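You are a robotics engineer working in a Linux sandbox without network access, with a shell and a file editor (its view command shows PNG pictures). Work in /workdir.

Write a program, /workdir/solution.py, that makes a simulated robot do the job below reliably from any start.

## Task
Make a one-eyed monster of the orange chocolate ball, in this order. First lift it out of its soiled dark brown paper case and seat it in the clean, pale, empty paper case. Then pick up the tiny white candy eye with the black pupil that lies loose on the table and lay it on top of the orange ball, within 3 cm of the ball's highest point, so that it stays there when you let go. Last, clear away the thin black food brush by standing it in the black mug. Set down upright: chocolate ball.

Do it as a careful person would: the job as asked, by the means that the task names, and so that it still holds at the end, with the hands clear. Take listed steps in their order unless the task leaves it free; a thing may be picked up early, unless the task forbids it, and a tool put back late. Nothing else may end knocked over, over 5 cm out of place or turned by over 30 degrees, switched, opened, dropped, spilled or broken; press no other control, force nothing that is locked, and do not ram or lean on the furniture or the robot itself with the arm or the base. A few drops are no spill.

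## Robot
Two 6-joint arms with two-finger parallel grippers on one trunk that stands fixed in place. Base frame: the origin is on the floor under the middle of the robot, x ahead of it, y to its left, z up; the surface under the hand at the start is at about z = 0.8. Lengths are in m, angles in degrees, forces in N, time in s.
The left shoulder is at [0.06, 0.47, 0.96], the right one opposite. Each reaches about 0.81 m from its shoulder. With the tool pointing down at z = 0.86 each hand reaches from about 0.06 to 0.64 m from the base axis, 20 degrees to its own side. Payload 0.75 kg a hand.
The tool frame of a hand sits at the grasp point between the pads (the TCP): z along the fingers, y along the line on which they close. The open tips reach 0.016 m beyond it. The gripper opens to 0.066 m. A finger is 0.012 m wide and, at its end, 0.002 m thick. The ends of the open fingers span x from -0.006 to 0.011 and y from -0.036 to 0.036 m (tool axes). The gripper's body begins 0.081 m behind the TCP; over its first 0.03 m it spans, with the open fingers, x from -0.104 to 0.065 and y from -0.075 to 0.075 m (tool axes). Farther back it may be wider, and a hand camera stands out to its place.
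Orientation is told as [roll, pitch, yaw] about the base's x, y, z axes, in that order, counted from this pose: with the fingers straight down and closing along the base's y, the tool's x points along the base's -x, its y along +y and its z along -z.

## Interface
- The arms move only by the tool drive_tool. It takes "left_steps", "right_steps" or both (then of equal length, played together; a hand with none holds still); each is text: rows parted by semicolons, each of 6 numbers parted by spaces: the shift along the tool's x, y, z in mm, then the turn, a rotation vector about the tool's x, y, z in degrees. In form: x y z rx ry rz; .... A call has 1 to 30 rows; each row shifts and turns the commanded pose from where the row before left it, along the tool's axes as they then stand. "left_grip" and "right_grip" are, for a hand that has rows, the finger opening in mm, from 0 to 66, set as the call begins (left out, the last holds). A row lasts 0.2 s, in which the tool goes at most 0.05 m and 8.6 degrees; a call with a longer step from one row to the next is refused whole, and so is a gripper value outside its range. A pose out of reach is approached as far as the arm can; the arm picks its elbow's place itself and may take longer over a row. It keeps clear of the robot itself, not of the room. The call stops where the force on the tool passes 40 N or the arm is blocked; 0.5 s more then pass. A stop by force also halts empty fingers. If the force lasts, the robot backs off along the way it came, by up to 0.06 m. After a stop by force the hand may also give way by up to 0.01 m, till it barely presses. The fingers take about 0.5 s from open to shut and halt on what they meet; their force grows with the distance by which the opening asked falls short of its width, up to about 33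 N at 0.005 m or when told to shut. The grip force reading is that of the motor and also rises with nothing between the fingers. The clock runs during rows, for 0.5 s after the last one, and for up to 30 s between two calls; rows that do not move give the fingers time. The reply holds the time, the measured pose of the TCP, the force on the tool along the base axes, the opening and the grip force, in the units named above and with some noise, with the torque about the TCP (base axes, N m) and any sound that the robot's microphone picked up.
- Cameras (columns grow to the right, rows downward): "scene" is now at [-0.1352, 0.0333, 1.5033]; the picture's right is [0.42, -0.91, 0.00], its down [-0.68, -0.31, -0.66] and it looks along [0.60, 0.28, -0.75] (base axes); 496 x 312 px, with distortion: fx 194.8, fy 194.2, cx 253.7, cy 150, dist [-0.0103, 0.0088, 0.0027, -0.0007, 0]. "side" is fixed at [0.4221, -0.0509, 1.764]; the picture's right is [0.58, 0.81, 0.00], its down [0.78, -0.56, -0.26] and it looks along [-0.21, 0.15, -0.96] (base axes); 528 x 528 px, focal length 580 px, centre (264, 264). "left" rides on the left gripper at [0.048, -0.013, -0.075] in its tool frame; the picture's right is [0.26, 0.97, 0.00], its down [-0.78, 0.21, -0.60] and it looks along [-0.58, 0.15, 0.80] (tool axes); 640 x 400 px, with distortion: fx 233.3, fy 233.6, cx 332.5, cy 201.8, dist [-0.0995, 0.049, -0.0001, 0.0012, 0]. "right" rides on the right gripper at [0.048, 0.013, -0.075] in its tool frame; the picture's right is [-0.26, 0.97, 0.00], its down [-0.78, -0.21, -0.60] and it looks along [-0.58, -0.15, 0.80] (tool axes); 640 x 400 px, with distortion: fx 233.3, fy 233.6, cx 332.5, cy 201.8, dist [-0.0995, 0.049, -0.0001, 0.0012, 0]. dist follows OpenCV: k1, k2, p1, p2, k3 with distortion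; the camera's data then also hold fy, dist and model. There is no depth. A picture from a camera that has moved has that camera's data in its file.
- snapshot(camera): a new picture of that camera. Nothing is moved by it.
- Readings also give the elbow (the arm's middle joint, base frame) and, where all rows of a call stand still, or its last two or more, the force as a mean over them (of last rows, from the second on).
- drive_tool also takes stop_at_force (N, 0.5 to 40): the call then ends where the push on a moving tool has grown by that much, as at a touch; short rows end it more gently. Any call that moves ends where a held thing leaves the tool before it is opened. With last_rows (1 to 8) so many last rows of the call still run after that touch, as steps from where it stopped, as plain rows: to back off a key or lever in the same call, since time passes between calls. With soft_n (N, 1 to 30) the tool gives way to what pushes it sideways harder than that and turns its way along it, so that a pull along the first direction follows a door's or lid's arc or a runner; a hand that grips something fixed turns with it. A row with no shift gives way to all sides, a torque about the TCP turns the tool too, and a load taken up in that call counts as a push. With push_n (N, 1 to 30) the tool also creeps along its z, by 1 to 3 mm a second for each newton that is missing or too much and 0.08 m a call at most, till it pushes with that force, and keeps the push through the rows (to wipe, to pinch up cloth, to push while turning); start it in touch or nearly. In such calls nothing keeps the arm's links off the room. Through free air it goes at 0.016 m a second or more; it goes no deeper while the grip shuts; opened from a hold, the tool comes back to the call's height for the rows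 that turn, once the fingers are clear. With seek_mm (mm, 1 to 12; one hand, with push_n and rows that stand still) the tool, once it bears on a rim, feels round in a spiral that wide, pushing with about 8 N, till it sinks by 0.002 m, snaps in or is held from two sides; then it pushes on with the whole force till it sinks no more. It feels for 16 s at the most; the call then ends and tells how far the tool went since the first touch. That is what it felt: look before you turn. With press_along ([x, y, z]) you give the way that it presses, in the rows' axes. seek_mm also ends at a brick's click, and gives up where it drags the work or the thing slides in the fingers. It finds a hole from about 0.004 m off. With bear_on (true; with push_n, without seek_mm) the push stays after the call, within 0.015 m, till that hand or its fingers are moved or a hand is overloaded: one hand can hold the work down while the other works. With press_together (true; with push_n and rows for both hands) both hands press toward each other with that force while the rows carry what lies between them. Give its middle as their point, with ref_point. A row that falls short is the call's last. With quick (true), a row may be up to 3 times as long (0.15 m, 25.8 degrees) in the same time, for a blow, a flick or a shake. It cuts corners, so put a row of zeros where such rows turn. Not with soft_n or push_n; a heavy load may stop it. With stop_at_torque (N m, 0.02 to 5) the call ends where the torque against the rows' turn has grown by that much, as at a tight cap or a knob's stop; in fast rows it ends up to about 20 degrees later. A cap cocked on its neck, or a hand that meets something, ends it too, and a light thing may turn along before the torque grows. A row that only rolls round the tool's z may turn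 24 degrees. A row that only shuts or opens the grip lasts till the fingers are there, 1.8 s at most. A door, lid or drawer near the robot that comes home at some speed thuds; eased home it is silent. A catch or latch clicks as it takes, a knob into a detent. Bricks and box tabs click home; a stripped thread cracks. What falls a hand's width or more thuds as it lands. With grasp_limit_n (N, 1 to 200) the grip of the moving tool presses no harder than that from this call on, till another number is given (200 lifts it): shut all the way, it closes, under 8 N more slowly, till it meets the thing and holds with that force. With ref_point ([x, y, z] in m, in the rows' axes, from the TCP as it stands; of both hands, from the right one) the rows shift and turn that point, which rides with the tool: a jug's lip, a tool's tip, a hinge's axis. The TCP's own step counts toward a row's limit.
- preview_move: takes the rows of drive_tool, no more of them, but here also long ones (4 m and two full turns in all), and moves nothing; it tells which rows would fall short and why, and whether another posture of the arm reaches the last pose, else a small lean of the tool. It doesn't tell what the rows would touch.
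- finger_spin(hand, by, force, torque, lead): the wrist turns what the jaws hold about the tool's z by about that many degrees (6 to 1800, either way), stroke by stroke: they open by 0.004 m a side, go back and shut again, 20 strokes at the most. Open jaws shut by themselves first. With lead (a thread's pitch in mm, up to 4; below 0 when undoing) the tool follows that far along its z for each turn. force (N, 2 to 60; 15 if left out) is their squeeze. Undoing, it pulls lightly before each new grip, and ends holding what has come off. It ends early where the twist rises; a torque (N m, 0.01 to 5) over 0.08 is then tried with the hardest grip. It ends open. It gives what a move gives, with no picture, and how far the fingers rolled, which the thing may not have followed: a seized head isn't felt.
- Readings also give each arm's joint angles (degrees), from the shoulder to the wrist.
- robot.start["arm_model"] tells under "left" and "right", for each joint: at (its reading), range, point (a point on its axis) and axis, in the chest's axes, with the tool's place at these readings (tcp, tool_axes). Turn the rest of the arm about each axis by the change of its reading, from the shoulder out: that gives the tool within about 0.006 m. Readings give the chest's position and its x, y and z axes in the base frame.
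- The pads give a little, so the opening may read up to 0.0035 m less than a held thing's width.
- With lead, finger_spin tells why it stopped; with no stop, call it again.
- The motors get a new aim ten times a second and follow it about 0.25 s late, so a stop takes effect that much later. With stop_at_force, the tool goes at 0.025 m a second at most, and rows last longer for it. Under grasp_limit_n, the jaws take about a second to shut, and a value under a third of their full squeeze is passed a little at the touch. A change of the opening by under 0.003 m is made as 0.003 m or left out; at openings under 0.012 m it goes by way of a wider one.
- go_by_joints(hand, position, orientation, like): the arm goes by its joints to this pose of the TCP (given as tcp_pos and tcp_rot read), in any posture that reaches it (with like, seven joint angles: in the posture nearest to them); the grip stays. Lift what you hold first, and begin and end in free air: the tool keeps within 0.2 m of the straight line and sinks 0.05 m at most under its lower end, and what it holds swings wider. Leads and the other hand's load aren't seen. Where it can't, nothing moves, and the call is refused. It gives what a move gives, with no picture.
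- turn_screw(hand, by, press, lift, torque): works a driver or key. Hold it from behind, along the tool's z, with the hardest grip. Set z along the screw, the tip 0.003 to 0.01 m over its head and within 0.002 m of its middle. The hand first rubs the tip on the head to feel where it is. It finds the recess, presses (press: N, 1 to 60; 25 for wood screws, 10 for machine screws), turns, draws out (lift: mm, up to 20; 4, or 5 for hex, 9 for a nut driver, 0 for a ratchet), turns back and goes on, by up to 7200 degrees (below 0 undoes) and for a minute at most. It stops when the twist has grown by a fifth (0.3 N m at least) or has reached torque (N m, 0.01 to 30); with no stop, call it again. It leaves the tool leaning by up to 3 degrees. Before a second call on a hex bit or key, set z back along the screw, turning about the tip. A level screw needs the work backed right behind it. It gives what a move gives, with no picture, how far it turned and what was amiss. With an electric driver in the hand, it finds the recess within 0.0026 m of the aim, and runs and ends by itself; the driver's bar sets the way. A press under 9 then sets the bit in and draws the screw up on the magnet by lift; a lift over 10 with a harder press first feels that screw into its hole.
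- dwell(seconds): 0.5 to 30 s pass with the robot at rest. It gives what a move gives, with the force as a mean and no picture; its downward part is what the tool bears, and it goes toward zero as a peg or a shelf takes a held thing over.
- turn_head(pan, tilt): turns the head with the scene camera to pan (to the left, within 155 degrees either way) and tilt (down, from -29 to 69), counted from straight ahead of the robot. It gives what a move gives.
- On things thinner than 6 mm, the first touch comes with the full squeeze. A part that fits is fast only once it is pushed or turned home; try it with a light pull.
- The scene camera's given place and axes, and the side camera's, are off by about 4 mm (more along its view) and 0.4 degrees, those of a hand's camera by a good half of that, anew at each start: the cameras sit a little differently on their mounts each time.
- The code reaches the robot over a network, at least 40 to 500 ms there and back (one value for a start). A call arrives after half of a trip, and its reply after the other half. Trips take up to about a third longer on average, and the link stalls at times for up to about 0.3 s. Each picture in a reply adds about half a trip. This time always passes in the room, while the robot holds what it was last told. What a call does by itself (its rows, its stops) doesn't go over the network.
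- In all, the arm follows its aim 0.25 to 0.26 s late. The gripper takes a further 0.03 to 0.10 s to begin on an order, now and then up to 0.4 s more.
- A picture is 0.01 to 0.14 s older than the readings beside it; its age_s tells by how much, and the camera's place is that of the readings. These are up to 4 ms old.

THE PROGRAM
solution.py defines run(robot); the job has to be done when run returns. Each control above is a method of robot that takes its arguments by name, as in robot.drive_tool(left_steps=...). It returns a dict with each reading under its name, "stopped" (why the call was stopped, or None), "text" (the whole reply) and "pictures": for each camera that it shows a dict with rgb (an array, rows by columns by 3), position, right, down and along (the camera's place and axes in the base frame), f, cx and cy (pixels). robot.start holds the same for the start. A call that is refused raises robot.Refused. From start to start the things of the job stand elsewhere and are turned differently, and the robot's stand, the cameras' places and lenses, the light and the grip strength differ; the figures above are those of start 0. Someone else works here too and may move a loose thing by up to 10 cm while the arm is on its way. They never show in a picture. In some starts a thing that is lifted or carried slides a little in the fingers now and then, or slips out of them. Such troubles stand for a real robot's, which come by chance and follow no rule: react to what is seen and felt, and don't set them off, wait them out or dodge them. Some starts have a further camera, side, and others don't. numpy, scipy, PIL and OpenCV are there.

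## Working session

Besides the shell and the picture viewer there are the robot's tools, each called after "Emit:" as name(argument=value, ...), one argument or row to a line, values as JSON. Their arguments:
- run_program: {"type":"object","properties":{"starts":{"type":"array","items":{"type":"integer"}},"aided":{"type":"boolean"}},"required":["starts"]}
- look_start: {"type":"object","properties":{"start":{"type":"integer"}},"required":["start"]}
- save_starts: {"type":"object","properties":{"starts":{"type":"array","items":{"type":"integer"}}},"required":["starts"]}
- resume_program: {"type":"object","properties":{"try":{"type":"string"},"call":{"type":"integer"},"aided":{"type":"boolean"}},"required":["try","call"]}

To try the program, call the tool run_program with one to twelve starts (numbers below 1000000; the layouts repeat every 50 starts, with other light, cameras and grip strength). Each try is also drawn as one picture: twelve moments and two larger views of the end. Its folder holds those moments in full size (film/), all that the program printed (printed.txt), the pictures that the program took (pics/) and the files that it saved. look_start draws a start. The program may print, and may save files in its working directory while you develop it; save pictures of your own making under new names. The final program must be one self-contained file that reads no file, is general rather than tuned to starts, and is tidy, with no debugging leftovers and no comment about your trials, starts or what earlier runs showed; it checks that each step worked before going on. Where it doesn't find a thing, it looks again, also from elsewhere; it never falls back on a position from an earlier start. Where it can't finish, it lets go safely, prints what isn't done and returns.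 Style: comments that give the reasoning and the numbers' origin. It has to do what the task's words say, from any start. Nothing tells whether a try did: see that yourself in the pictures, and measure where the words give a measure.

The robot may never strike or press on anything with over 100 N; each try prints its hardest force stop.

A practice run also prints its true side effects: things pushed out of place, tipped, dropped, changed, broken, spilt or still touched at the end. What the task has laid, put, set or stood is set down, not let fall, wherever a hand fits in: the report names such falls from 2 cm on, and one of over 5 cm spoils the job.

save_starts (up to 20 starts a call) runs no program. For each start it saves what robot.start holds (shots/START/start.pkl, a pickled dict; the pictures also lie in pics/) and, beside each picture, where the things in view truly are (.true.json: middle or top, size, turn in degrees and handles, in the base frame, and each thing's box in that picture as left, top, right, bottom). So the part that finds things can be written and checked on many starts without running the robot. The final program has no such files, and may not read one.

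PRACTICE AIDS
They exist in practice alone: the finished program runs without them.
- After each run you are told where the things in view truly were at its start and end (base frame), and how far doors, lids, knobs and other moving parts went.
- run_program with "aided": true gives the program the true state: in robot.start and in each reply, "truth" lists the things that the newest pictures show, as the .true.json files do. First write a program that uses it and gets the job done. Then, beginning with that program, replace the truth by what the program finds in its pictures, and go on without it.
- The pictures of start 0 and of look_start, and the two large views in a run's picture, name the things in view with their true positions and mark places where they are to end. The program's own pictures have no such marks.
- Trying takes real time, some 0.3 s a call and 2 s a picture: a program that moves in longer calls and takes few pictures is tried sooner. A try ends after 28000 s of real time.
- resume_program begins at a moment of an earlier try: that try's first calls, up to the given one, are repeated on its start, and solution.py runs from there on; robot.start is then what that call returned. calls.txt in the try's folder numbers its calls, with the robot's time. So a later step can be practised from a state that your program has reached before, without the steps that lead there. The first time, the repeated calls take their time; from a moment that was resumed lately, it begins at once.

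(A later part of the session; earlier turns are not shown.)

```bash
cd /workdir && sed -n 420,900p /tmp/final.py
```

```text
        """Play joint aims as rows of drive_tool, which allows 30 rows of 50 mm and 8.6 degrees."""
        rows, aim = [], self.aim
        tcp, tool = self.chain.pose(aim)
        for goal in aims:
            end, end_tool = self.chain.pose(goal)
            parts = int(max(np.linalg.norm(end - tcp) / 0.045,
                            np.linalg.norm(rotvec(tool.T @ end_tool)) / np.radians(7.8))) + 1
            for q in np.linspace(aim, goal, parts + 1)[1:]:
                end, end_tool = self.chain.pose(q)
                row = np.r_[tool.T @ (end - tcp) * 1000, np.degrees(rotvec(tool.T @ end_tool))]
                rows.append((" ".join("%.4f" % value for value in row), q))
                tcp, tool = end, end_tool
            aim = goal
        for first in range(0, len(rows), 30):
            part = rows[first:first + 30]
            reply = self.robot.drive_tool(
                **{self.side + "_steps": "; ".join(text for text, _ in part)}, **options)
            self.take(reply)
            self.aim = part[-1][1].copy()
            if reply["stopped"]:
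                self.aim = self.q.copy()
                raise Trouble("the %s arm was stopped: %s" % (self.side, reply["stopped"]))

    def band(self, q):
        return BAND + SAG * apart(self.chain.walk(q)[2][4], self.chain.shoulder) + self.learnt

    def follow(self, path, free=True):
        """Go along joint waypoints, one a row, with each joint's aim led by its friction band.

        With free false the hand may touch something, so nothing is learnt about the bands.
        """
        last, lead, aims = self.q, self.aim - self.q, []
        way = np.zeros(6, int)
        for q in path:
            # A step that moves the tips by under 0.5 mm isn't worth crossing a band for.
            moving = np.abs(q - last) * LEVERS > 0.0005
            way = np.where(moving, np.sign(q - last), way).astype(int)
            lead = np.choose(way + 1, [self.band(q)[0], lead, self.band(q)[1]])
            if not aims:
                aims.append(last + lead)    # take up the slack first, so that all start together
            last = np.where(moving, q, last)
            aims.append(last + lead)
        self.send(aims + aims[-1:] * 2)     # two still rows let the joints come to rest
        if free:
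            miss = np.clip(last - self.q, -np.radians(1), np.radians(1))
            self.learnt += LEARNING * miss * [way < 0, way > 0]

    def line(self, tip, tool, step, start=None):
        """Joint waypoints for a straight move of the fingertips, step apart."""
        here, now = self.pose(start)
        turn = rotvec(tool @ now.T)
        count = int(max(np.linalg.norm(tip - here) / step, np.linalg.norm(turn) / np.radians(6))) + 1
        path = []
        for part in np.arange(1, count + 1) / count:
            turned = rot(turn * part) @ now
            q = self.chain.solve(here + (tip - here) * part - turned @ self.tip, turned)
            if q is None or self.leeway(q - self.offsets) < -np.radians(3.5):
                raise Trouble("the %s arm can't go straight there" % self.side)
            path.append(q - self.offsets)
        return path

    def slide(self, tip, tool=None, step=0.012, within=None, free=True):
        """Move straight; with within, correct until the fingertips are that near."""
        tool = self.pose()[1] if tool is None else tool
        self.follow(self.line(tip, tool, step), free)
        for _ in range(3 if within else 0):
            if np.linalg.norm(self.pose()[0] - tip) < within:
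                break
            self.follow(self.line(tip, tool, step), free)

    def lower(self, tip, tool, past=0.012, touch=0.0018):
        """Go down to 4 mm above tip, then 2 mm at a time to past below it; True if held up before.

        With its joints on their bands' edges the hand follows such a step to 0.5 mm, so a lag of
        2 mm is a touch, of 2 to 3 N. Higher up than expected, it may be slack and has to be greater.
        """
        self.slide(tip + 0.004 * UP, tool, step=0.004, free=False)
        aim, lag = None, 0.0
        for _ in range(16):
            here, now = self.pose()
            step = min(here[2] - tip[2] + past, 0.002)
            if step < 0.0005:
                break
            change = self.line(here - step * UP, now, 1)[-1] - self.q
            if aim is None:     # the joints that do most of the work have their slack taken up
                edges = self.q + self.band(self.q)
                aim = np.where(np.abs(change) * LEVERS < step / 2, self.aim, np.where(
                    change > 0, np.maximum(self.aim, edges[1]), np.minimum(self.aim, edges[0])))
            aim = aim + change
            self.send([aim] * 3)
            z = self.pose()[0][2]
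            lag = 0.0 if here[2] - z > 0.7 * step else lag + step - max(here[2] - z, 0)
            if here[2] - z < step / 2 and lag > touch + np.clip(z - tip[2] - 0.001, 0, 0.003):
                # Ease off to 1 mm: else the fingers would drag, or sink when they let go.
                self.send([aim - change * (lag - 0.001) / step] * 2)
                return True
        return False

    def raised(self, q, z):
        """These joints, with the arm lifted at the shoulder until the tips are about at z."""
        tip = self.pose(q)[0]
        return q - np.eye(6)[1] * max(z - tip[2], 0) / apart(tip, self.chain.shoulder)

    def upward(self, height):
        """Waypoints straight up, or by the shoulder alone if the wrist is at a stop."""
        tip, tool = self.pose()
        try:
            return self.line(tip + height * UP, tool, 0.006)
        except Trouble:
            return [self.raised(self.q, tip[2] + height)]

    def rise(self, height):
        """Go up slowly and without learning: the fingers may be touching something."""
        self.follow(self.upward(height), free=False)

    def grip(self, mm, newtons=200):
        """Set the opening, and wait until the jaws stand still."""
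        self.mm = mm
        self.send([self.aim] * 4, **{self.side + "_grip": mm, "grasp_limit_n": newtons})
        for _ in range(5):
            before = self.opening
            if abs(before - mm / 1000) < 0.001:
                break
            self.send([self.aim] * 2)
            if abs(self.opening - before) < 0.0003:
                break

    # ------------------------------------------------------------ the hand camera

    def mount(self, view, q):
        tip, tool = self.pose(q)
        view.place, view.axes = tip + tool @ self.lens_place, tool @ self.lens_axes

    def look(self):
        view = View(self.robot.snapshot(camera=self.side)["pictures"][self.side])
        view.arm, view.q, view.opening = self, self.q.copy(), self.opening
        self.mount(view, self.q)
        self.mask_fingers(view)
        self.view = view
        return view

    def mask_links(self, view):
        """Blank out the arm in the head's picture: its links are 60 mm thick, its hand 110 mm."""
        _, shoulder, elbow, _, wrist, _ = self.chain.walk(self.q + self.offsets)[2]
        tip, tool = self.pose()
        for first, last, radius in ((shoulder, elbow, 0.03), (elbow, wrist, 0.03),
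                                    (wrist, tip - 0.05 * tool[:, 2], 0.055)):
            for point in np.linspace(first, last, 14):
                view.hide(point, radius)

    def mask_fingers(self, view):
        """Blank out the fingers, as far back as the camera sees them."""
        tip, tool = self.pose(view.q)
        view.free[:] = 1
        for corners in finger_corners(view.opening, (0.0, 0.08)):
            edges = np.linspace(corners[:, None], corners[None], 9).reshape(-1, 3)
            pixels = np.clip(view.pixels(tip + edges @ tool.T), -2000, 2000)
            cv2.fillConvexPoly(view.free, cv2.convexHull(pixels.astype(np.int32)), 0)
        view.free = cv2.erode(view.free, disc(4))


# ---------------------------------------------------------------- calibration

def finger_outline(opening):
    """Points on the three edges that outline each fingertip, their directions and a point inside."""
    points, along, inside = [], [], []
    for side in (-1, 1):
        near = np.array([TIP_HALF, side * (opening / 2 + 0.00015), 0.0])
        far = near * [-1, 1, 1]
        edges = ((near, far - near, np.linspace(0.3, 0.7, 4)),
                 (far, 0.03 * np.array([-FLARE_FAR, side * FLARE_IN, -1]), np.linspace(0.15, 0.9, 10)),
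                 (near + [0, side * TIP_THICK, 0], 0.02 * np.array([FLARE_NEAR, side * FLARE_OUT, -1]),
                  np.linspace(0.2, 0.9, 10)))
        for first, direction, parts in edges:
            points += [first + direction * part for part in parts]
            along += [direction * 0.01] * len(parts)
            inside += [[0.002, side * (opening / 2 + 0.0015), -0.01]] * len(parts)
    return np.array(points), np.array(along), np.array(inside)


def calibrate_mount(arm, views):
    """Fit the camera's place on the hand to the outline of the black fingers in its pictures."""
    place, axes = arm.lens_place, arm.lens_axes
    spread = np.repeat([0.002, np.radians(0.2)], 3)     # the mount's stated error

    def seen(view, points, x):
        view.place, view.axes = place + x[:3] * spread[:3], rot(x[3:] * spread[3:]) @ axes
        return view.pixels(points)

    x = np.zeros(6)
    for reach in (18, 9, 5, 3):     # px; 18 covers three times the stated error
        found = []
        for view in views:
            points, along, inside = finger_outline(view.opening)
            pixels = seen(view, points, x)
            across = unit((seen(view, points + along, x) - pixels) @ [[0, 1], [-1, 0]])
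            across *= np.sign(((pixels - seen(view, inside, x)) * across).sum(1))[:, None]
            steps = np.arange(-reach - 3, reach + 3.1, 0.25)
            profiles = sample(view.rgb[..., 0], pixels[:, None] + across[:, None] * steps[:, None])
            # The edge is a rise out of black within 5 px; only bright backgrounds count.
            rise = (profiles[:, 20:] - profiles[:, :-20]) * (profiles[:, :-20] < 75)
            edge = steps[0] + 0.25 * half_way(profiles[..., None], rise.argmax(1), 20)
            good = rise.max(1) > 80
            found.append((view, points[good], (pixels + across * edge[:, None])[good], across[good]))

        def misses(x):
            return np.concatenate([0.3 * x] + [((seen(view, points, x) - pixels) * across).sum(1)
                                               for view, points, pixels, across in found])

        x = least_squares(misses, x, loss="soft_l1", f_scale=0.3).x
    fitting = np.sum(np.abs(misses(x)[6:]) < 0.7)
    if fitting < 40:
        raise Trouble("the %s fingertips don't show clearly in their camera" % arm.side)
    arm.lens_place, arm.lens_axes = place + x[:3] * spread[:3], rot(x[3:] * spread[3:]) @ axes
    for view in views:
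        arm.mount(view, view.q)
        arm.mask_fingers(view)


def table_matches(views, step, reach):
    """Spots of the table's pattern that two views share: (view, its ray, other view, its ray).

    The views are compared as seen from above, where they differ by little more than a shift
    of up to reach. Rays are in the cameras' own axes.
    """
    grid = level_grid((0.2, 0.76, -0.5, 0.6), TABLE, step)
    half, reach = 12, int(reach / step)
    plans = []
    for view in views:
        plan, valid = view.plan(np.log(view.grey), grid)
        ray = grid - view.place
        valid &= np.hypot(ray[..., 0], ray[..., 1]) < -1.7 * ray[..., 2]    # steeper than 30 degrees
        pattern = (blur(plan, 1.0, valid) - blur(plan, 5.0, valid)) * valid     # without the shadows
        plans.append((pattern, cv2.erode(valid.astype(np.uint8), np.ones((2 * half + 1,) * 2),
                                         borderValue=0)))
    matches = []
    for i, (pattern, valid) in enumerate(plans):
        corners = cv2.goodFeaturesToTrack(pattern, 120, 0.002, half, mask=valid, blockSize=9)
        for j, (other, other_valid) in enumerate(plans[:i] if corners is not None else []):
            other = np.pad(other, reach)
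            pairs = []
            for c, r in corners[:, 0].astype(int):
                if not other_valid[r, c]:
                    continue
                fit = cv2.matchTemplate(other[r - half:r + half + 2 * reach + 1,
                                              c - half:c + half + 2 * reach + 1],
                                        pattern[r - half:r + half + 1, c - half:c + half + 1],
                                        cv2.TM_CCOEFF_NORMED)
                _, peak, _, (u, v) = cv2.minMaxLoc(fit)
                if peak < 0.75 or not (0 < u < 2 * reach and 0 < v < 2 * reach):
                    continue
                # A parabola through the peak gives the fraction of a cell.
                shift = [k - reach + (a - b) / (2 * (a + b - 2 * peak) - 1e-9) for k, a, b in
                         ((v, fit[v - 1, u], fit[v + 1, u]), (u, fit[v, u - 1], fit[v, u + 1]))]
                pairs.append([grid[r, c], grid[r, c] + np.r_[shift, 0] * step])
            matches += [(i, (a - views[i].place) @ views[i].axes, j,
                         (b - views[j].place) @ views[j].axes) for a, b in pairs]
    return [np.array(column) for column in zip(*matches)]


def calibrate_joints(arms, views):
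    """Find the joints' offsets at which all views agree on where the table's pattern lies."""
    # What to expect: the wrists carry most of the stated 2 to 6 degrees, the tips some millimetres.
    spread = np.r_[np.radians([1, 1, 1, 3, 3, 3]), [0.002] * 3]

    def adopt(x):
        for arm, values in zip(arms, x.reshape(-1, 9) * spread):
            arm.offsets, arm.tip = values[:6], TIP + values[6:]
        for view in views:
            view.arm.mount(view, view.q)

    def spots(index, rays):
        places = np.array([view.place for view in views])[index]
        rays = np.einsum("nij,nj->ni", np.array([view.axes for view in views])[index], rays)
        return places[:, :2] + rays[:, :2] * (TABLE - places[:, 2:]) / rays[:, 2:]

    x = np.concatenate([np.r_[arm.offsets, arm.tip - TIP] / spread for arm in arms])
    # Six degrees at 0.4 m shift the pattern by 40 mm. Things that stand up from the table give
    # false matches, which the tightening loss leaves out.
    for step, reach, scales in ((0.002, 0.05, (8, 3, 1.5)), (0.002, 0.016, (2, 1)),
                                (0.001, 0.005, (0.5,))):
        matches = table_matches(views, step, reach)
        if not matches or len(matches[0]) < 60:
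            raise Trouble("the hand cameras share too little of the table's pattern")

        def misses(x):
            adopt(x)
            return 1000 * (spots(*matches[:2]) - spots(*matches[2:]))

        for scale in scales:
            for _ in range(3):
                weight = 1 / np.sqrt(scale ** 2 + (misses(x) ** 2).sum(1, keepdims=True))
                weight *= weight * scale
                x = least_squares(lambda x: np.r_[x, (misses(x) * weight).ravel()], x, max_nfev=4).x
    left = np.median(np.linalg.norm(misses(x), axis=1))
    if left > 2:    # mm; a pixel covers about one
        raise Trouble("the pictures of the table don't agree")


# ---------------------------------------------------------------- finding the ball

def orange(rgb, share=0.47):
    """The ball's colour: the wood has over half as much green as red, and twice this much blue."""
    red, green, blue = np.moveaxis(rgb, -1, 0)
    return (green < share * red) & (blue < 0.16 * red) & (red > 70)


def fit_ball(view, way):
    """Fit a sphere to the outline near where way (from the camera) puts it.

    Returns the corrected way and the share of the whole outline that was seen and fits.
    """
    turns = np.linspace(0, 2 * np.pi, 120, endpoint=False)
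    for slack in (0.3, 0.12, 0.05):
        axis, size = unit(way), np.arcsin(min(BALL_R / np.linalg.norm(way), 0.7))
        first = unit(np.cross(axis, view.axes[:, 1]))
        out = np.outer(np.cos(turns), first) + np.outer(np.sin(turns), np.cross(axis, first))
        reach = slack * size * view.f + 5       # px; an edge is up to 5 px wide
        angles = size + np.arange(-reach, reach, 0.25) / view.f
        points = view.place + np.cos(angles)[:, None] * axis + np.sin(angles)[:, None] * out[:, None]
        profiles = view.sample(view.rgb, points)
        redness = profiles @ [1.0, -1.0, -1.0]
        drop = (redness[:, :-20] - redness[:, 20:]) * orange(profiles[:, :-20])
        starts = drop.argmax(1)
        edges = angles[0] + 0.25 * half_way(profiles, starts, 20) / view.f
        rays = np.cos(edges)[:, None] * axis + np.sin(edges)[:, None] * out
        rays = rays[(drop.max(1) > 25) & view.shows(view.place + rays)]
        if len(rays) < 20:
            return way, 0.0

        def misses(way):
            size = np.arcsin(min(BALL_R / np.linalg.norm(way), 0.7))
            return (np.arccos(np.clip(rays @ unit(way), -1, 1)) - size) * view.f

        way = least_squares(misses, way, loss="cauchy", f_scale=0.5, x_scale=0.001).x
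    return way, np.sum(np.abs(misses(way)) < 0.8) / len(turns)


def ball_guesses(view):
    """Ways from the camera to where balls would fill the widest orange patches.

    A brown thing behind the ball may merge with it, so a narrower range of hues is tried too.
    """
    for share in (0.47, 0.37):
        mask = (orange(blur(view.rgb, 0.7), share) * view.free).astype(np.uint8)
        outlines = cv2.findContours(cv2.morphologyEx(mask, cv2.MORPH_OPEN, disc(2)), cv2.RETR_EXTERNAL,
                                    cv2.CHAIN_APPROX_NONE)[0]
        for outline in sorted(outlines, key=cv2.contourArea)[-3:]:
            patch = cv2.fillPoly(np.zeros_like(mask), [outline], 1)     # with its highlights
            if patch.sum() > 80:
                rays = view.rays(np.argwhere(patch)[::3, ::-1])
                axis = unit(rays.mean(0))
                # A disc's radius is the root of twice its mean squared distance from the middle.
                size = np.sqrt(2 * np.mean(np.arccos(np.clip(rays @ axis, -1, 1)) ** 2))
                yield axis * BALL_R / np.sin(size)


def find_balls(view, zone=ZONE, wary=True):
    """Orange balls on the table as (share of the outline that fits, middle), the clearest first.

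    Where a ball is expected, wary is false and a fifth will do: fingers and shadow may hide the rest.
    """
    balls = []
    guesses = [np.array([np.mean(zone[:2]), np.mean(zone[2:]), BALL_Z]) - view.place]
    for guess in guesses + list(ball_guesses(view)):
        way, share = fit_ball(view, guess)
        middle, far = view.place + way, np.linalg.norm(way)
        # The size tells the distance to a tenth; from afar the known height tells it better.
        if share > (0.35 if wary else 0.2) and abs(middle[2] - BALL_Z) < 0.1 * far:
            if far > 0.22:
                middle = view.place + way * (BALL_Z - view.place[2]) / way[2]
            if in_zone(middle, zone):
                balls.append((share, middle))
    return sorted(balls, key=lambda ball: -ball[0])


def find_foot(view, ball):
    """(clearness, direction from the ball's middle) of a foot that faces the camera within 55 degrees.

    The foot is as orange as the rest, so only its faint edge shows, now lighter and now darker.
    """
    skin = view.outline(ball, BALL_R) * view.free * orange(blur(view.rgb, 0.7))
    skin = cv2.erode(skin, disc(4))
    down, across = (slope - blur(slope, 3, skin) for slope in np.gradient(blur(np.log(view.grey), 0.8)))
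    slope = (across + 1j * down) * skin
    # Squared, a slope keeps its direction but not its sign; the grain stays under 0.008 a pixel.
    edges = blur((slope ** 2).real, 1) + 1j * blur((slope ** 2).imag, 1)
    edges /= blur(np.abs(slope) ** 2, 1) + 0.008 ** 2
    toward = unit(view.place - ball)
    facing = rot(np.arccos(toward[2]) * unit(np.cross(UP, toward)))
    axes = facing @ tilts(np.radians(55))
    rims = view.pixels(ball + (BALL_R * UP + FOOT_R * circle(36)) @ axes.transpose(0, 2, 1))
    along = (np.roll(rims, 1, 1) - np.roll(rims, -1, 1)) @ [1, 1j]
    votes = -(sample(edges, rims) * np.conj(along) / along).real
    return best(zip(votes.mean(1), axes[..., 2]))


# ---------------------------------------------------------------- finding the eye

def find_pupils(view, zone, z, wary):
    """Dark dots of the pupil's size at height z as (clearness, place), the clearest first.

    A dot is clear if it is much darker than the darkest spot on a ring round it, and, to a wary
    look, that spot little darker than the ring's mean: lines and crossings of the lace fail at this.
    """
    grid = level_grid(zone, z, PUPIL_R / 5)
    plan, valid = view.plan(view.grey, grid)
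    plan, kernel = blur(plan, 1.2) * valid, ring(8)
    darkest = cv2.erode(plan, kernel, borderValue=0)
    mean = cv2.filter2D(plan, -1, kernel / kernel.sum()) + 1
    clearness = (darkest - plan - wary * (mean - darkest)) / mean
    # A dot has to be 3 px across, and on something light: shadows take away up to two thirds.
    clearness *= valid & (np.linalg.norm(grid - view.place, axis=-1) < view.f * PUPIL_R / 1.4)
    clearness *= mean > 0.22 * view.wood()
    dots = []
    for r, c in peaks(clearness, 0.14, 10):
        window = np.s_[r - 7:r + 8, c - 7:c + 8]
        weight = np.maximum(darkest[r, c] + plan[r, c] - 2 * plan[window], 0) * disc(7)
        place = np.tensordot(weight, grid[window], 2) / weight.sum()
        # Threads that run outward from the dot count against it.
        dots.append((clearness[r, c] - 3 * wary * view.threads(place, 0.008), place))
    return sorted((dot for dot in dots if dot[0] > 0.14), key=lambda dot: -dot[0])


def find_backs(view, zone, z, wary):
    """Even, pale discs of the eye's size at height z as (clearness, place), the clearest first."""
    step = 0.0008
    grid = level_grid(np.add(zone, [-0.011, 0.011, -0.011, 0.011]), z, step)
    rgb, valid = view.plan(view.rgb, grid)
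    red, green, blue = np.moveaxis(blur(rgb, 0.8) + 5, -1, 0)
    pale = np.log(green + 2 * blue) - 0.6 * np.log(red)     # sugar has a tenth more of it than wood
    inner, outer, beyond = (np.array([np.roll(pale, -np.round(radius / step * way[:2]).astype(int), (0, 1))
                                      for way in circle(12)]) for radius in (0.0036, 0.007, 0.0104))
    rise = np.clip(inner - outer, -0.1, 0.12)
    # A patch of light on the wood goes on fading beyond the edge, and a highlight is uneven.
    fading, uneven = np.clip(outer - beyond, 0, 0.1).mean(0), np.vstack([inner, pale[None]]).std(0)
    clearness = rise.mean(0) - uneven - (rise.std(0) + fading + uneven) * (1 if wary else 0.3)
    clearness *= cv2.erode(valid.astype(np.uint8), disc(10 if wary else 4), borderValue=0)
    clearness *= in_zone(grid, zone) & (np.linalg.norm(grid - view.place, axis=-1) < 0.3)
    clearness *= red + green > 0.3 * view.wood()
    return [(6 * clearness[r, c], grid[r, c]) for r, c in peaks(clearness * ~orange(rgb), 0.025, 10)]


def find_eyes(view, zone=ZONE, z=TABLE + EYE_H, wary=True):
    """The eye by its pupil or by its white back, which is faint in this light; the clearest first.

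    Where it is known to be, there is no need to be wary, which a finger's shadow would spoil.
    """
    sights = find_pupils(view, zone, z, wary) + find_backs(view, zone, z, wary)
    return sorted(sights, key=lambda sight: -sight[0])


def find_blots(view, zone):
    """Small dark blots as (clearness, place): knots in the wood, but also an eye on its edge.

    The light has to curve up in every direction, which it doesn't at a line or at a shadow's edge.
    The eye's shaded face gives 0.04 to 0.12, the wood's grain under 0.02.
    """
    grid, size = level_grid(zone, TABLE + EYE_H, 0.001), 2.3
    plan, valid = view.plan(view.grey, grid)
    (xx, xy), (_, yy) = map(np.gradient, np.gradient(blur(np.log(plan), size)))
    clearness = size ** 2 * (xx + yy - np.hypot(xx - yy, 2 * xy)) / 2
    clearness *= cv2.erode(valid.astype(np.uint8), disc(4), borderValue=0)
    clearness *= (np.linalg.norm(grid - view.place, axis=-1) < 0.32) & (plan > 0.25 * view.wood())
    return [(clearness[r, c], grid[r, c]) for r, c in peaks(clearness, 0.03, 10)
            if view.threads(grid[r, c], 0.012) < 0.03]


def eye_on_ball(view, ball):
    """(clearness, place) of the likeliest eye up to 40 degrees, or 25 mm, from a ball's top.

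    Whichever way up it lies, it has a ring of white, with a share of green to red that is higher
    by 0.15 to 0.3 than the orange round it. A highlight is smaller, and adds under 0.1.
    """
    axes = tilts(np.radians(40))
    places, rims = ball + (BALL_R + EYE_H) * axes[..., 2], circle(16) @ axes.transpose(0, 2, 1)
    share = (view.rgb[..., 1] + 5) / (view.rgb[..., 0] + 5)
    white, skin = (view.sample(share, places[:, None] + radius * rims) for radius in (0.0038, 0.009))
    clearness = np.percentile(white, 20, axis=1) - np.percentile(skin, 60, axis=1)
    facing = (unit(view.place - places) * axes[..., 2]).sum(1) > 0.4
    return best(zip(clearness * facing * view.shows(places), places))
```

```bash
cd /workdir && sed -n 900,1350p /tmp/final.py
```

```text
    return best(zip(clearness * facing * view.shows(places), places))


# ---------------------------------------------------------------- finding the clean case and the mug

def fit_circle(view, middle, radius, edges):
    """Fit a level circle to the places where edges(profiles) finds it along outward lines.

    Returns the middle, the share of the circle that shows, and the share that also fits.
    """
    out = circle(120)
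    radii = radius + np.arange(-0.009, 0.0091, 0.00025)
    for _ in range(2):
        points = middle + out[:, None] * radii[:, None]
        shown = view.shows(points[:, ::18]).all(1)
        index, clear = edges(view.sample(view.rgb, points))
        found = (middle + out * (radii[0] + 0.00025 * index)[:, None])[shown & clear]
        if len(found) < 15:
            return middle, shown.mean(), 0.0

        def misses(xy):
            return 1000 * (np.linalg.norm(found[:, :2] - xy, axis=1) - radius)

        middle = np.r_[least_squares(misses, middle[:2], loss="cauchy", x_scale=0.001).x, middle[2]]
    return middle, shown.mean(), np.sum(np.abs(misses(middle[:2])) < 2) / len(out)


def case_edges(profiles):
    """Going outward, the paper's shaded inside gives way to something at least a seventh lighter."""
    # The mean over five lines, two pleats, evens out the teeth of the rim.
    light = uniform_filter1d(profiles @ [0.0, 1.0, 1.5] + 10, 5, axis=0, mode="wrap")
    rise = np.log(light[:, 24:] / light[:, :-24])
    return half_way(light[..., None], rise.argmax(1), 24), rise.max(1) > 0.14


def find_cases(view, zone=ZONE, wary=True):
    """Pale paper cases as (share of the rim that fits, middle of the rim), the clearest first.

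    Where one is known to be, less of its rim will do: the rest may have lace or shadow behind it.
    """
    step = 0.0015
    grid = level_grid(np.add(zone, [-0.05, 0.05, -0.05, 0.05]), CASE_Z, step)
    plan, valid = view.plan(np.log(view.rgb @ np.float32([0, 1, 1.5]) + 10), grid)
    slope = np.stack(np.gradient(blur(plan, 1.2, valid)), -1)
    # Faint and strong edges get the same vote, for the circles that they run round.
    slope *= (valid / (np.linalg.norm(slope, axis=-1) + 0.03))[..., None]
    kernel = ring(CASE_R / step)
    outward = np.indices(kernel.shape) - len(kernel) // 2
    votes = sum(cv2.filter2D(slope[..., k], -1, outward[k] * kernel / (kernel.sum() * CASE_R / step))
                for k in (0, 1))
    cases = []
    for r, c in peaks(votes * in_zone(grid, zone).astype(np.float32), 0.12, 12)[:6]:
        middle, shown, fitting = fit_circle(view, grid[r, c], CASE_R, case_edges)
        if fitting < max(0.25, (0.6 if wary else 0.35) * shown):
            continue
        inside = view.seen(view.rgb, middle + np.vstack([0.02 * circle(60), 0.03 * circle(60)]))
        outside = view.seen(view.rgb, middle + 0.048 * circle(60))
        # The paper keeps about 0.45 of the table's green and 0.35 of its blue. The soiled case
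        # and the mug are far darker, the ball has no blue, and the lace is full of threads.
        red, green, blue = np.median(inside, 0) / np.percentile(outside, 70, 0)
        if 0.27 < green < 0.7 and 0.17 < blue < 0.9 * red and view.threads(middle, 0.025) < 0.07:
            cases.append((fitting, middle))
    return sorted(cases, key=lambda case: -case[0])


def find_pleats(view, middle):
    """A case within 10 mm of middle, by the rhythm of its rim: (how well it keeps it, middle).

    This needs a close view, but only a third of the rim: the rest may be behind the ball.
    """
    middles = level_grid(np.repeat(middle[:2], 2) + [-0.01, 0.01, -0.01, 0.01], CASE_Z, 0.0007)
    beat = np.tile([1, 1j, -1, -1j], PLEATS)
    total = 0
    for radius in (CASE_R - 0.0015, CASE_R):
        points = middles[:, :, None] + radius * circle(4 * PLEATS)
        # Two pleats at a time give a phase; faint and strong ones get the same vote.
        phase = uniform_filter1d(np.log(view.sample(view.grey, points)) * beat, 8, mode="wrap")
        shown = uniform_filter1d(1.0 * view.shows(points), 8, mode="wrap") > 0.99
        total = total + np.mean(shown * phase / (np.abs(phase) + 0.015), -1) / 2
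    peak = np.unravel_index(np.abs(total).argmax(), total.shape)
    return abs(total[peak]) / max(shown[peak].mean(), 0.35), middles[peak]


def find_mugs(view, zone=ZONE):
    """Dark mugs as (clearness, middle of the rim), the clearest first.

    The rim is lighter than some of what lies beside it and darker than the rest, so only the
    direction of the edges counts; squaring the slope as a complex number drops its sign.
    """
    step = 0.001
    grid = level_grid(np.add(zone, [-0.05, 0.05, -0.05, 0.05]), MUG_Z, step)
    plan, valid = view.plan(np.log(view.rgb @ np.float32([0, 1, 1.5]) + 10), grid)
    slope = np.tensordot([1, 1j], np.gradient(blur(plan, 0.8, valid)), 1)
    strength = blur(np.abs(slope) ** 2, 1.5, valid) + 0.015 ** 2   # the wood's grain stays below this
    kernel = ring(RIM_R / step).astype(np.float32)
    outward = np.exp(2j * np.angle(np.tensordot([1, 1j], np.indices(kernel.shape) - len(kernel) // 2, 1)))
    votes = sum(cv2.filter2D(blur(part(slope ** 2), 1.5, valid) * valid / strength, -1,
                             part(outward) * kernel) for part in (np.real, np.imag))
    votes /= np.maximum(cv2.filter2D(np.float32(valid), -1, kernel), 0.6 * kernel.sum())
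    mugs, red = [], view.rgb[..., 0] / view.wood(view.rgb[..., 0])
    for r, c in peaks(blur(votes, 1) * in_zone(grid, zone), 0.42, 15):
        middle = grid[r, c]
        body = np.vstack([at_height(middle, z) + 0.025 * circle(12) for z in (TABLE + 0.02, TABLE + 0.05)])
        body, ground = (view.seen(red, part) for part in (body, at_height(middle, TABLE) + 0.07 * circle(36)))
        # The inside keeps up to 0.6 of the table's red and the wall a quarter, but the ball 0.7.
        clearness = votes[r, c] - np.median(body)
        # The lace has rings too, but faint ones, and more threads than a brush in the mug makes.
        if (clearness > 0.22 and np.median(body) < 0.66 and np.percentile(ground, 75) > 0.65
                and view.threads(middle, 0.025) < 0.1 * votes[r, c]):
            mugs.append((clearness, middle))
    return sorted(mugs, key=lambda mug: -mug[0])


def mug_contrast(view, mug):
    """How much darker the foot of a mug within 9 mm of this place is than the table round it.

    This serves when a hand hides the rim. It is not a number if the foot is hidden too.
    """
    facing = np.arctan2(*(view.place - mug)[1::-1]) + np.radians(np.arange(-90, 91, 15))
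    wall = np.vstack([0.031 * heading(facing) + UP * z for z in (0.008, 0.025, 0.045)])
    ground = np.vstack([0.049 * heading(facing)]
                       + [0.049 * heading(facing[::12]) + UP * z for z in (0.02, 0.04)])
    middles = level_grid(np.repeat(mug[:2], 2) + [-0.009, 0.01, -0.009, 0.01], TABLE, 0.003).reshape(-1, 1, 3)
    # The glaze keeps a quarter of the table's light, and a shadow over a half.
    light = np.clip(view.grey / view.wood(), 0.25, 0.55) / 0.3
    (outside, some), (inside, more) = ((view.sample(light, middles + part), view.shows(middles + part))
                                       for part in (ground, wall))
    if min(some.mean(), more.mean()) < 0.5:
        return np.nan
    return np.max((outside * some).sum(1) / (some.sum(1) + 1e-6)
                  - (inside * more).sum(1) / (more.sum(1) + 1e-6))


def handle_places(mug, view):
    """Which of 36 directions the mug's handle may lie in: all but those where the table shows."""
    arc = np.array([[0.06, 0.076], [0.072, 0.055], [0.064, 0.035]])     # from the axis, above the table
    points = at_height(mug, TABLE) + circle(36)[:, None] * arc[:, :1] + UP * arc[:, 1:]
    # The handle is 10 mm thick and each point may be 4 mm off, so look all round it.
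    near = points[:, :, None] + 0.004 * np.vstack([np.eye(3), -np.eye(3)])
    light = (view.sample(view.grey, near) > 0.55 * view.wood()) & view.shows(near)
    return ~light.all(2).any(1)


# ---------------------------------------------------------------- finding the brush

def trace_brush(view, point, way):
    """Follow a dark line on the table from a point on it, both ways.

    Returns (length seen, [bristle end, handle end]), or None if it can't be the brush.
    """
    along, across = np.arange(-0.17, 0.17, 0.001), np.arange(-0.009, 0.0091, 0.0005)
    for reach in (0.025, 0.06, 0.17):
        side = np.cross(UP, way)
        strip = point + along[:, None, None] * way + across[:, None] * side
        grey = uniform_filter1d(view.sample(view.grey, strip), 3, axis=0)
        shown = view.shows(strip)
        # A finger may hide the table on one side.
        ground = np.where(shown[:, ::36], np.c_[grey[:, :5].mean(1), grey[:, -5:].mean(1)], 999).min(1)
        open_table = shown[:, 10:27].all(1) & (0.3 * view.wood() < ground) & (ground < 999)
        dark = np.maximum(0.92 - grey / ground[:, None], 0) * shown
        width = dark.sum(1) * 0.5   # mm of black: 4 at the brush's waist, 1 at its point
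        runs = label(binary_closing(open_table & (width > 0.7), np.ones(7)))[0]
        run = np.nonzero(runs == np.bincount(runs[150:190], np.minimum(runs[150:190], 1)).argmax())[0]
        fit = run[(np.abs(along[run]) < reach) & open_table[run] & (width[run] > 0.7)]
        if len(fit) < 20:
            return None
        centres = dark[fit] ** 2 @ across / (dark[fit] ** 2).sum(1)
        line = least_squares(lambda x: 1000 * (x[0] + x[1] * along[fit] - centres), [0, 0],
                             loss="cauchy", f_scale=0.5)
        point, way = point + side * line.x[0], unit(way + side * line.x[1])
    length, waist = along[run[-1]] - along[run[0]], np.percentile(width[run], 75)
    # The lace's threads are thinner, bent, and swell by 2 mm wherever others cross them.
    swell = np.percentile(np.abs(np.diff(width[run[::4]])), 85)
    if not (0.062 < length < BRUSH_L + 0.015 and 2.4 < waist < 7 and swell < 0.8
            and np.percentile(np.abs(line.fun), 80) < 0.6):
        return None
    # An end is the brush's own if bare table follows it; else it is hidden or over the edge.
    own = [open_table[max(run[0] - 6, 0):run[0]].all(), open_table[run[-1]:run[-1] + 6].all()]
    if not any(own) or (all(own) and length < BRUSH_L - 0.025):
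        return None
    middle = np.mean(np.array([along[run[0]] + BRUSH_L / 2, along[run[-1]] - BRUSH_L / 2])[own])
    # Near the bristles it has half the width of its waist, near the other end over 0.8 of it.
    stout = np.where(own, [width[run[8:25]].mean() / waist, width[run[-25:-8]].mean() / waist], 0.7)
    ends = point + np.outer(middle + np.array([-0.5, 0.5]) * BRUSH_L, way)
    return length, ends[np.argsort(stout)]


def find_brushes(view, zone=ZONE):
    """Thin, straight, black things on the table as (length seen, both ends), the longest first."""
    step = 0.002
    grid = level_grid(zone, BRUSH_Z, step)
    plan, valid = view.plan(blur(view.grey, 1.0), grid)
    plan, cells = plan * valid, np.indices(plan.shape).astype(np.float32)
    darkest, ways = np.zeros_like(plan), np.zeros(plan.shape + (3,))
    for way in circle(72)[:36]:
        # A line is darker than the table 8 mm to both sides of it, over 44 mm of its length.
        shift = np.float32([-way[1], way[0]])[:, None, None] * 0.008 / step
        ground = np.minimum(*(cv2.remap(plan, *(cells + sign * shift)[::-1], cv2.INTER_LINEAR)
                              for sign in (-1, 1)))
        dark = np.clip(1 - plan / (ground + 1), -0.3, 1) * valid * (ground > 0.3 * view.wood())
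        kernel = cv2.line(np.zeros((23, 23), np.float32), np.int32(11.5 - 11 * way[1::-1]),
                          np.int32(11.5 + 11 * way[1::-1]), 1)
        score = cv2.filter2D(dark, -1, kernel / kernel.sum())
        ways[score > darkest], darkest = way, np.maximum(score, darkest)
    traced = [trace_brush(view, grid[r, c], ways[r, c]) for r, c in peaks(darkest, 0.3, 15)[:6]]
    return sorted(filter(None, traced), key=lambda brush: -brush[0])


def brush_nearby(view, point, way):
    """The sideways shift, 10 mm at most, from a point to a dark line that runs this way, or None.

    This serves when the fingers hide too much of the table for the brush to be traced.
    """
    side = np.cross(UP, way)
    shifts = np.arange(-0.01, 0.0101, 0.0005)[:, None] * side
    points = point + shifts[:, None] + np.linspace(-0.02, 0.02, 21)[:, None] * way
    dark = uniform_filter1d(np.percentile(view.darkness(points, 0.005 * side), 60, axis=1), 5)
    return shifts[dark.argmax()] if dark.max() > 0.25 else None


def standing_brush(view, mug):
    """How dark, against its two sides, the darkest line is that leads from a mug's floor to its rim."""
    feet = level_grid(np.repeat(mug[:2], 2) + [-0.033, 0.034, -0.033, 0.034], MUG_FLOOR, 0.003).reshape(-1, 3)
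    feet = feet[np.linalg.norm((feet - mug)[:, :2], axis=1) < 0.034, None]
    rests = mug + (RIM_R - 0.003) * circle(120)[:, None, None]
    points = feet + (rests - feet) * np.linspace(0.1, 0.85, 14)[:, None]
    aside = 0.005 * unit(np.cross(rests - feet, rests - view.place))
    # Only what shows well inside the mouth counts: the rim's own edge is a dark line too.
    rays = points - view.place
    in_mouth = view.place + rays * (MUG_Z - view.place[2]) / rays[..., 2:]
    inside = np.linalg.norm(in_mouth - mug, axis=-1) < 0.032
    # The part that sticks out may show against the mug's handle, so it merely has to be black.
    upper = rests + unit(rests - feet) * np.linspace(0.005, 0.025, 5)[:, None]
    black = np.median(view.sample(view.grey, upper), -1) < 0.3 * view.wood()
    across = np.sum((feet - mug) * (rests - mug), -1)[..., 0] < 0
    return np.max(across * black * np.median(view.darkness(points, aside) * inside, -1))


def table_front(view):
    """The x of the table's front edge, where the dark floor gives way to the wood."""
    grid = level_grid((ZONE[0] - 0.04, 0.36, -0.2, 0.3), TABLE, 0.002)
    light = np.percentile(view.sample(view.grey, grid), 60, axis=1)
    return grid[2 + np.argmax(light[4:] - light[:-4]), 0, 0]


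# ---------------------------------------------------------------- keeping clear

def hand_points(opening):
    """Points on the gripper's skin, from its tips in tool axes, at most 25 mm apart."""
    fingers = finger_corners(opening, (0.0, 0.006, 0.013, 0.022, 0.035, 0.055, 0.08)).reshape(-1, 3)
    # The body's stated box, continued back to the wrist, and the camera that stands out from it.
    box = itertools.product(np.linspace(-0.104, 0.065, 8), np.linspace(-0.075, 0.075, 7),
                            (-0.081, -0.105, -0.13, -0.155))
    camera = itertools.product((0.048, 0.065), (-0.035, 0.0, 0.035), (-0.068,))
    return np.vstack([fingers, np.array(list(box) + list(camera)) - TIP])


def stand_off(tip, tool):
    """Where a hand waits and looks before it goes to tip: drawn back till it is above the mug."""
    return tip - tool[:, 2] * max(0.07, (SAFE_Z - tip[2]) / -tool[2, 2])


def approach(tip, tool):
    """The poses that a grasp passes through: on the way in, at the thing, and lifting it."""
    far = stand_off(tip, tool)
    return [(place, tool) for place in (far, (far + tip) / 2, tip, tip + 0.045 * UP)]


class Room:
    """Where the things were last seen, and how near a hand comes to them."""

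    # Each thing as upright posts under its noted place: their radius, and a padding all round.
    SHAPES = {"ball": (0, BALL_R), "soiled case": (CASE_R + 0.001, 0), "mug": (MUG_R, 0),
              "clean case": (CASE_R + 0.001, 0), "eye": (EYE_R, 0), "brush": (0, 0.004),
              "standing brush": (0.065, 0)}

    def __init__(self):
        self.at = {}                        # by name: a middle, or the two ends of the brush
        self.lost = {}                      # by name: where to begin the search
        self.front = ZONE[0]                # x of the table's front edge
        self.seat = None                    # the case that the ball sits in, or "table", if known
        self.foot = -UP                     # the way that the ball's foot faces, as far as is known
        self.upright = True                 # false from a fall until the ball is set upright again
        self.knots = []                     # the dark blots that the table had from the start
        self.pushed = collections.defaultdict(float)    # by name: how far the hands have shifted it
        self.fished = False                 # whether the eye has been sought under the ball
        self.whim = 0.0                     # chance in the merits, so that a retry goes another way
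        self.daring = 0.0                   # how much of the margins a plan may use up
        self.dice = np.random.default_rng(0)
        self.handle = np.ones(36, bool)     # the directions in which the mug's handle may lie

    def note(self, name, place):
        if name == "mug" and (name not in self.at or apart(place, self.at[name]) > MOVED):
            self.handle[:] = True
        self.at[name] = place
        self.lost.pop(name, None)
        if name == "mug" and "standing brush" in self.at:
            self.at["standing brush"] = place + 0.04 * UP
        if name == "ball" and self.seat in CASES:
            self.at[self.seat] = at_height(place, CASE_Z)

    def lose(self, name):
        self.lost[name] = middle_of(self.at.pop(name))
        return Trouble("the %s isn't where it was" % name)

    def on_spot(self, place):
        """The things that stand on one spot, as the ball and its case do."""
        return [name for name, spot in self.at.items() if apart(spot, place) < 0.015]

    def posts(self, without):
        """Rows of x, y, top, radius, padding."""
        posts = [(*spot, *self.SHAPES[name]) for name, place in self.at.items() if name not in without
                 for spot in (np.linspace(*place, 24) if name == "brush" else [place])]
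        if "mug" in self.at:
            posts += [(*spot[:2], TABLE + 0.066, 0, 0.02)
                      for spot in self.at["mug"] + 0.058 * circle(36)[self.handle]]
        return np.array(posts).reshape(-1, 5)

    def clearance(self, tip, tool, points, without=()):
        """The least gap between these points of a hand and the room, less what they may be off.

        That is 2 mm at the fingertips and grows by 3 degrees' worth with the distance from them.
        The last 15 mm of the fingers may come down on the table.
        """
        far = np.linalg.norm(points * [1, 0, 1], axis=1)
        x, y, z = (tip + points @ tool.T).T
        gaps = np.minimum(np.where(far > 0.015, z - TABLE, 1),
                          np.maximum(BACK_X - x, z - BACK_Z))
        posts = self.posts(without)
        if len(posts):
            aside = np.hypot(x[:, None] - posts[:, 0], y[:, None] - posts[:, 1]) - posts[:, 3]
            above = z[:, None] - posts[:, 2]
            outside = np.hypot(np.maximum(aside, 0), np.maximum(above, 0))
            depth = np.minimum(np.maximum(aside, above), 0)
            gaps = np.minimum(gaps, (outside + depth - posts[:, 4]).min(1))
        return (gaps - 0.002 - 0.05 * far).min()

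    def covers(self, place, view, names):
        """Whether a camera has a place in line with the ball or with the mouth of a case or the mug."""
        return any(apart(view.on_level(view.pixels(place), spot[2]), spot) < MUG_R
                   for name, spot in self.at.items() if name in names)

    def merit(self, arm, poses, points, without=()):
        """How well an arm can take all these poses: 1 with room to spare, -9 not at all.

        Enough to spare is 8 mm from the things and 8 degrees from the joints' limits. A straighter
        elbow costs, too: friction then reads as a large force, from about 25 degrees as that of a stop.
        """
        merit, bend = 1.0, np.radians(45)
        for tip, tool in poses:
            q = arm.joints(tip, tool)
            if q is None:
                return -9.0
            gap = self.clearance(tip, tool, points, without)
            if gap < -0.002 - self.daring:      # margins and all, the gripper is smaller than its box
                return -9.0
            merit = min(merit, arm.leeway(q) / np.radians(8), gap / 0.008)
            bend = min(bend, q[2] - arm.chain.straight)
        strain = np.interp(np.degrees(bend), (22, 30, 45), (0.8, 0.2, 0))
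        return merit - strain + self.whim * self.dice.random()

    def grasps(self, arm, place, lean, grasp, mm, without=()):
        """(merit, tool axes) for each way to turn a hand for a grasp at this lean and opening.

        grasp gives the fingertips' place for the thing's place and the tool axes.
        """
        # The camera's line of sight to the fingertips has to be free, too.
        points = np.vstack([hand_points(mm / 1000), np.linspace(0, 1, 8)[:, None] * arm.lens_place])
        without = self.on_spot(place) + list(without)
        most = 90 if self.daring else 60
        tools = {turn: attitude(arm.bearing(place) + np.radians(turn), lean)
                 for turn in range(-most, most + 1, 10)}
        return [(self.merit(arm, approach(grasp(place, tool), tool), points, without) - abs(turn) / 500, tool)
                for turn, tool in tools.items()]


# ---------------------------------------------------------------- moving, looking and holding

# Fingertip poses of the left hand (x, y, z, yaw, lean in degrees) from which its camera covers
# its half of the zone; the right hand's are mirrored. They differ enough to tell the joints'
# errors apart, and keep 65 mm above the mug, since the arm isn't calibrated yet.
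SURVEY = [(0.30, 0.35, 1.00, 0, -12), (0.28, 0.15, 0.99, -20, -15), (0.35, 0.15, 1.00, 5, -6),
          (0.41, 0.21, 0.98, -20, 0), (0.42, 0.13, 0.97, -50, 25), (0.36, 0.27, 0.96, 10, 25),
          (0.46, 0.35, 0.97, -65, 5)]
PARK = (0.30, 0.45, 1.05, 0, 0)
MIRROR_Y = 0.05     # the middle of the things

# In tool axes, from a hand's camera through the band of its picture that the fingers leave free.
SIGHT = unit(np.array([-0.12, 0, 0.99]))

FINDERS = {"mug": find_mugs, "ball": find_balls, "clean case": find_cases, "eye": find_eyes,
           "brush": find_brushes}

# What a hand holds, and the pose and the openings (held, in m, and open, in mm) of its grasp.
Hold = collections.namedtuple("Hold", "arm name place tip tool width mm")


def agreed(sights):
    """Of (score, place, view), the group on one spot with the highest sum, the clearest last.

    What merely looks like a thing from one side isn't seen there from the others.
    """
    groups = [[sight for sight in sights if apart(middle_of(sight[1]), middle_of(place)) < MOVED]
              for _, place, _ in sights]
    group = max(groups, key=lambda group: sum(sight[0] for sight in group), default=[])
    return sorted(group, key=lambda sight: sight[0])


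def posture(arm, x, y, z, yaw, lean):
    return arm.joints(np.array([x, MIRROR_Y + arm.sign * (y - MIRROR_Y), z]),
                      attitude(np.radians(arm.sign * yaw), np.radians(lean)))


def parked(arm):
    return np.abs(posture(arm, *PARK) - arm.q).max() < np.radians(5)


class Worker:
    """Both arms and the head, with what they know of the room."""

    def __init__(self, robot):
        self.robot, self.room, self.hold = robot, Room(), None
        self.surveyed = self.troubled = False
        self.arms = [Arm(robot, "right"), Arm(robot, "left")]
        self.head_shift = np.zeros(3)       # the head camera's true place less its stated one

    # ------------------------------------------------------------ getting about

    def travel(self, arm, goal):
        """Go by the joints, 35 mm a row, with the arm raised at the shoulder no more than needed."""
        points = np.vstack([hand_points(arm.opening), arm.load])

        def gap(q):
            return self.room.clearance(*arm.pose(q), points)

        if gap(goal) < -0.005 - self.room.daring:
            raise Trouble("there is no room for the %s hand" % arm.side)
        # Off the table, and out of a case or the mug, the only way is up. The ball goes up by 50 mm,
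        # so that it still clears the rims if it slides down in the fingers.
        lift, with_ball = [arm.q], self.hold is not None and self.hold[:2] == (arm, "ball")
        for floor in (TABLE + (0.072 if with_ball else 0.018), TABLE + 0.06, SAFE_Z):
            while len(lift) < 16 and (gap(lift[-1]) < 0 or arm.pose(lift[-1])[0][2] < floor):
                lift.append(arm.upward(0.01 * len(lift))[-1])
            start = lift[-1]
            between, pace = np.linspace(start, goal, 7), 0.035
            # A ball that slips out rolls on as the hand went, so it is carried straight and slowly.
            if with_ball:
                pace = 0.016
                with contextlib.suppress(Trouble):
                    between = [start] + arm.line(*arm.pose(goal), 0.02, start)
            enough = min(0.02, gap(start), gap(goal)) - 0.002
```

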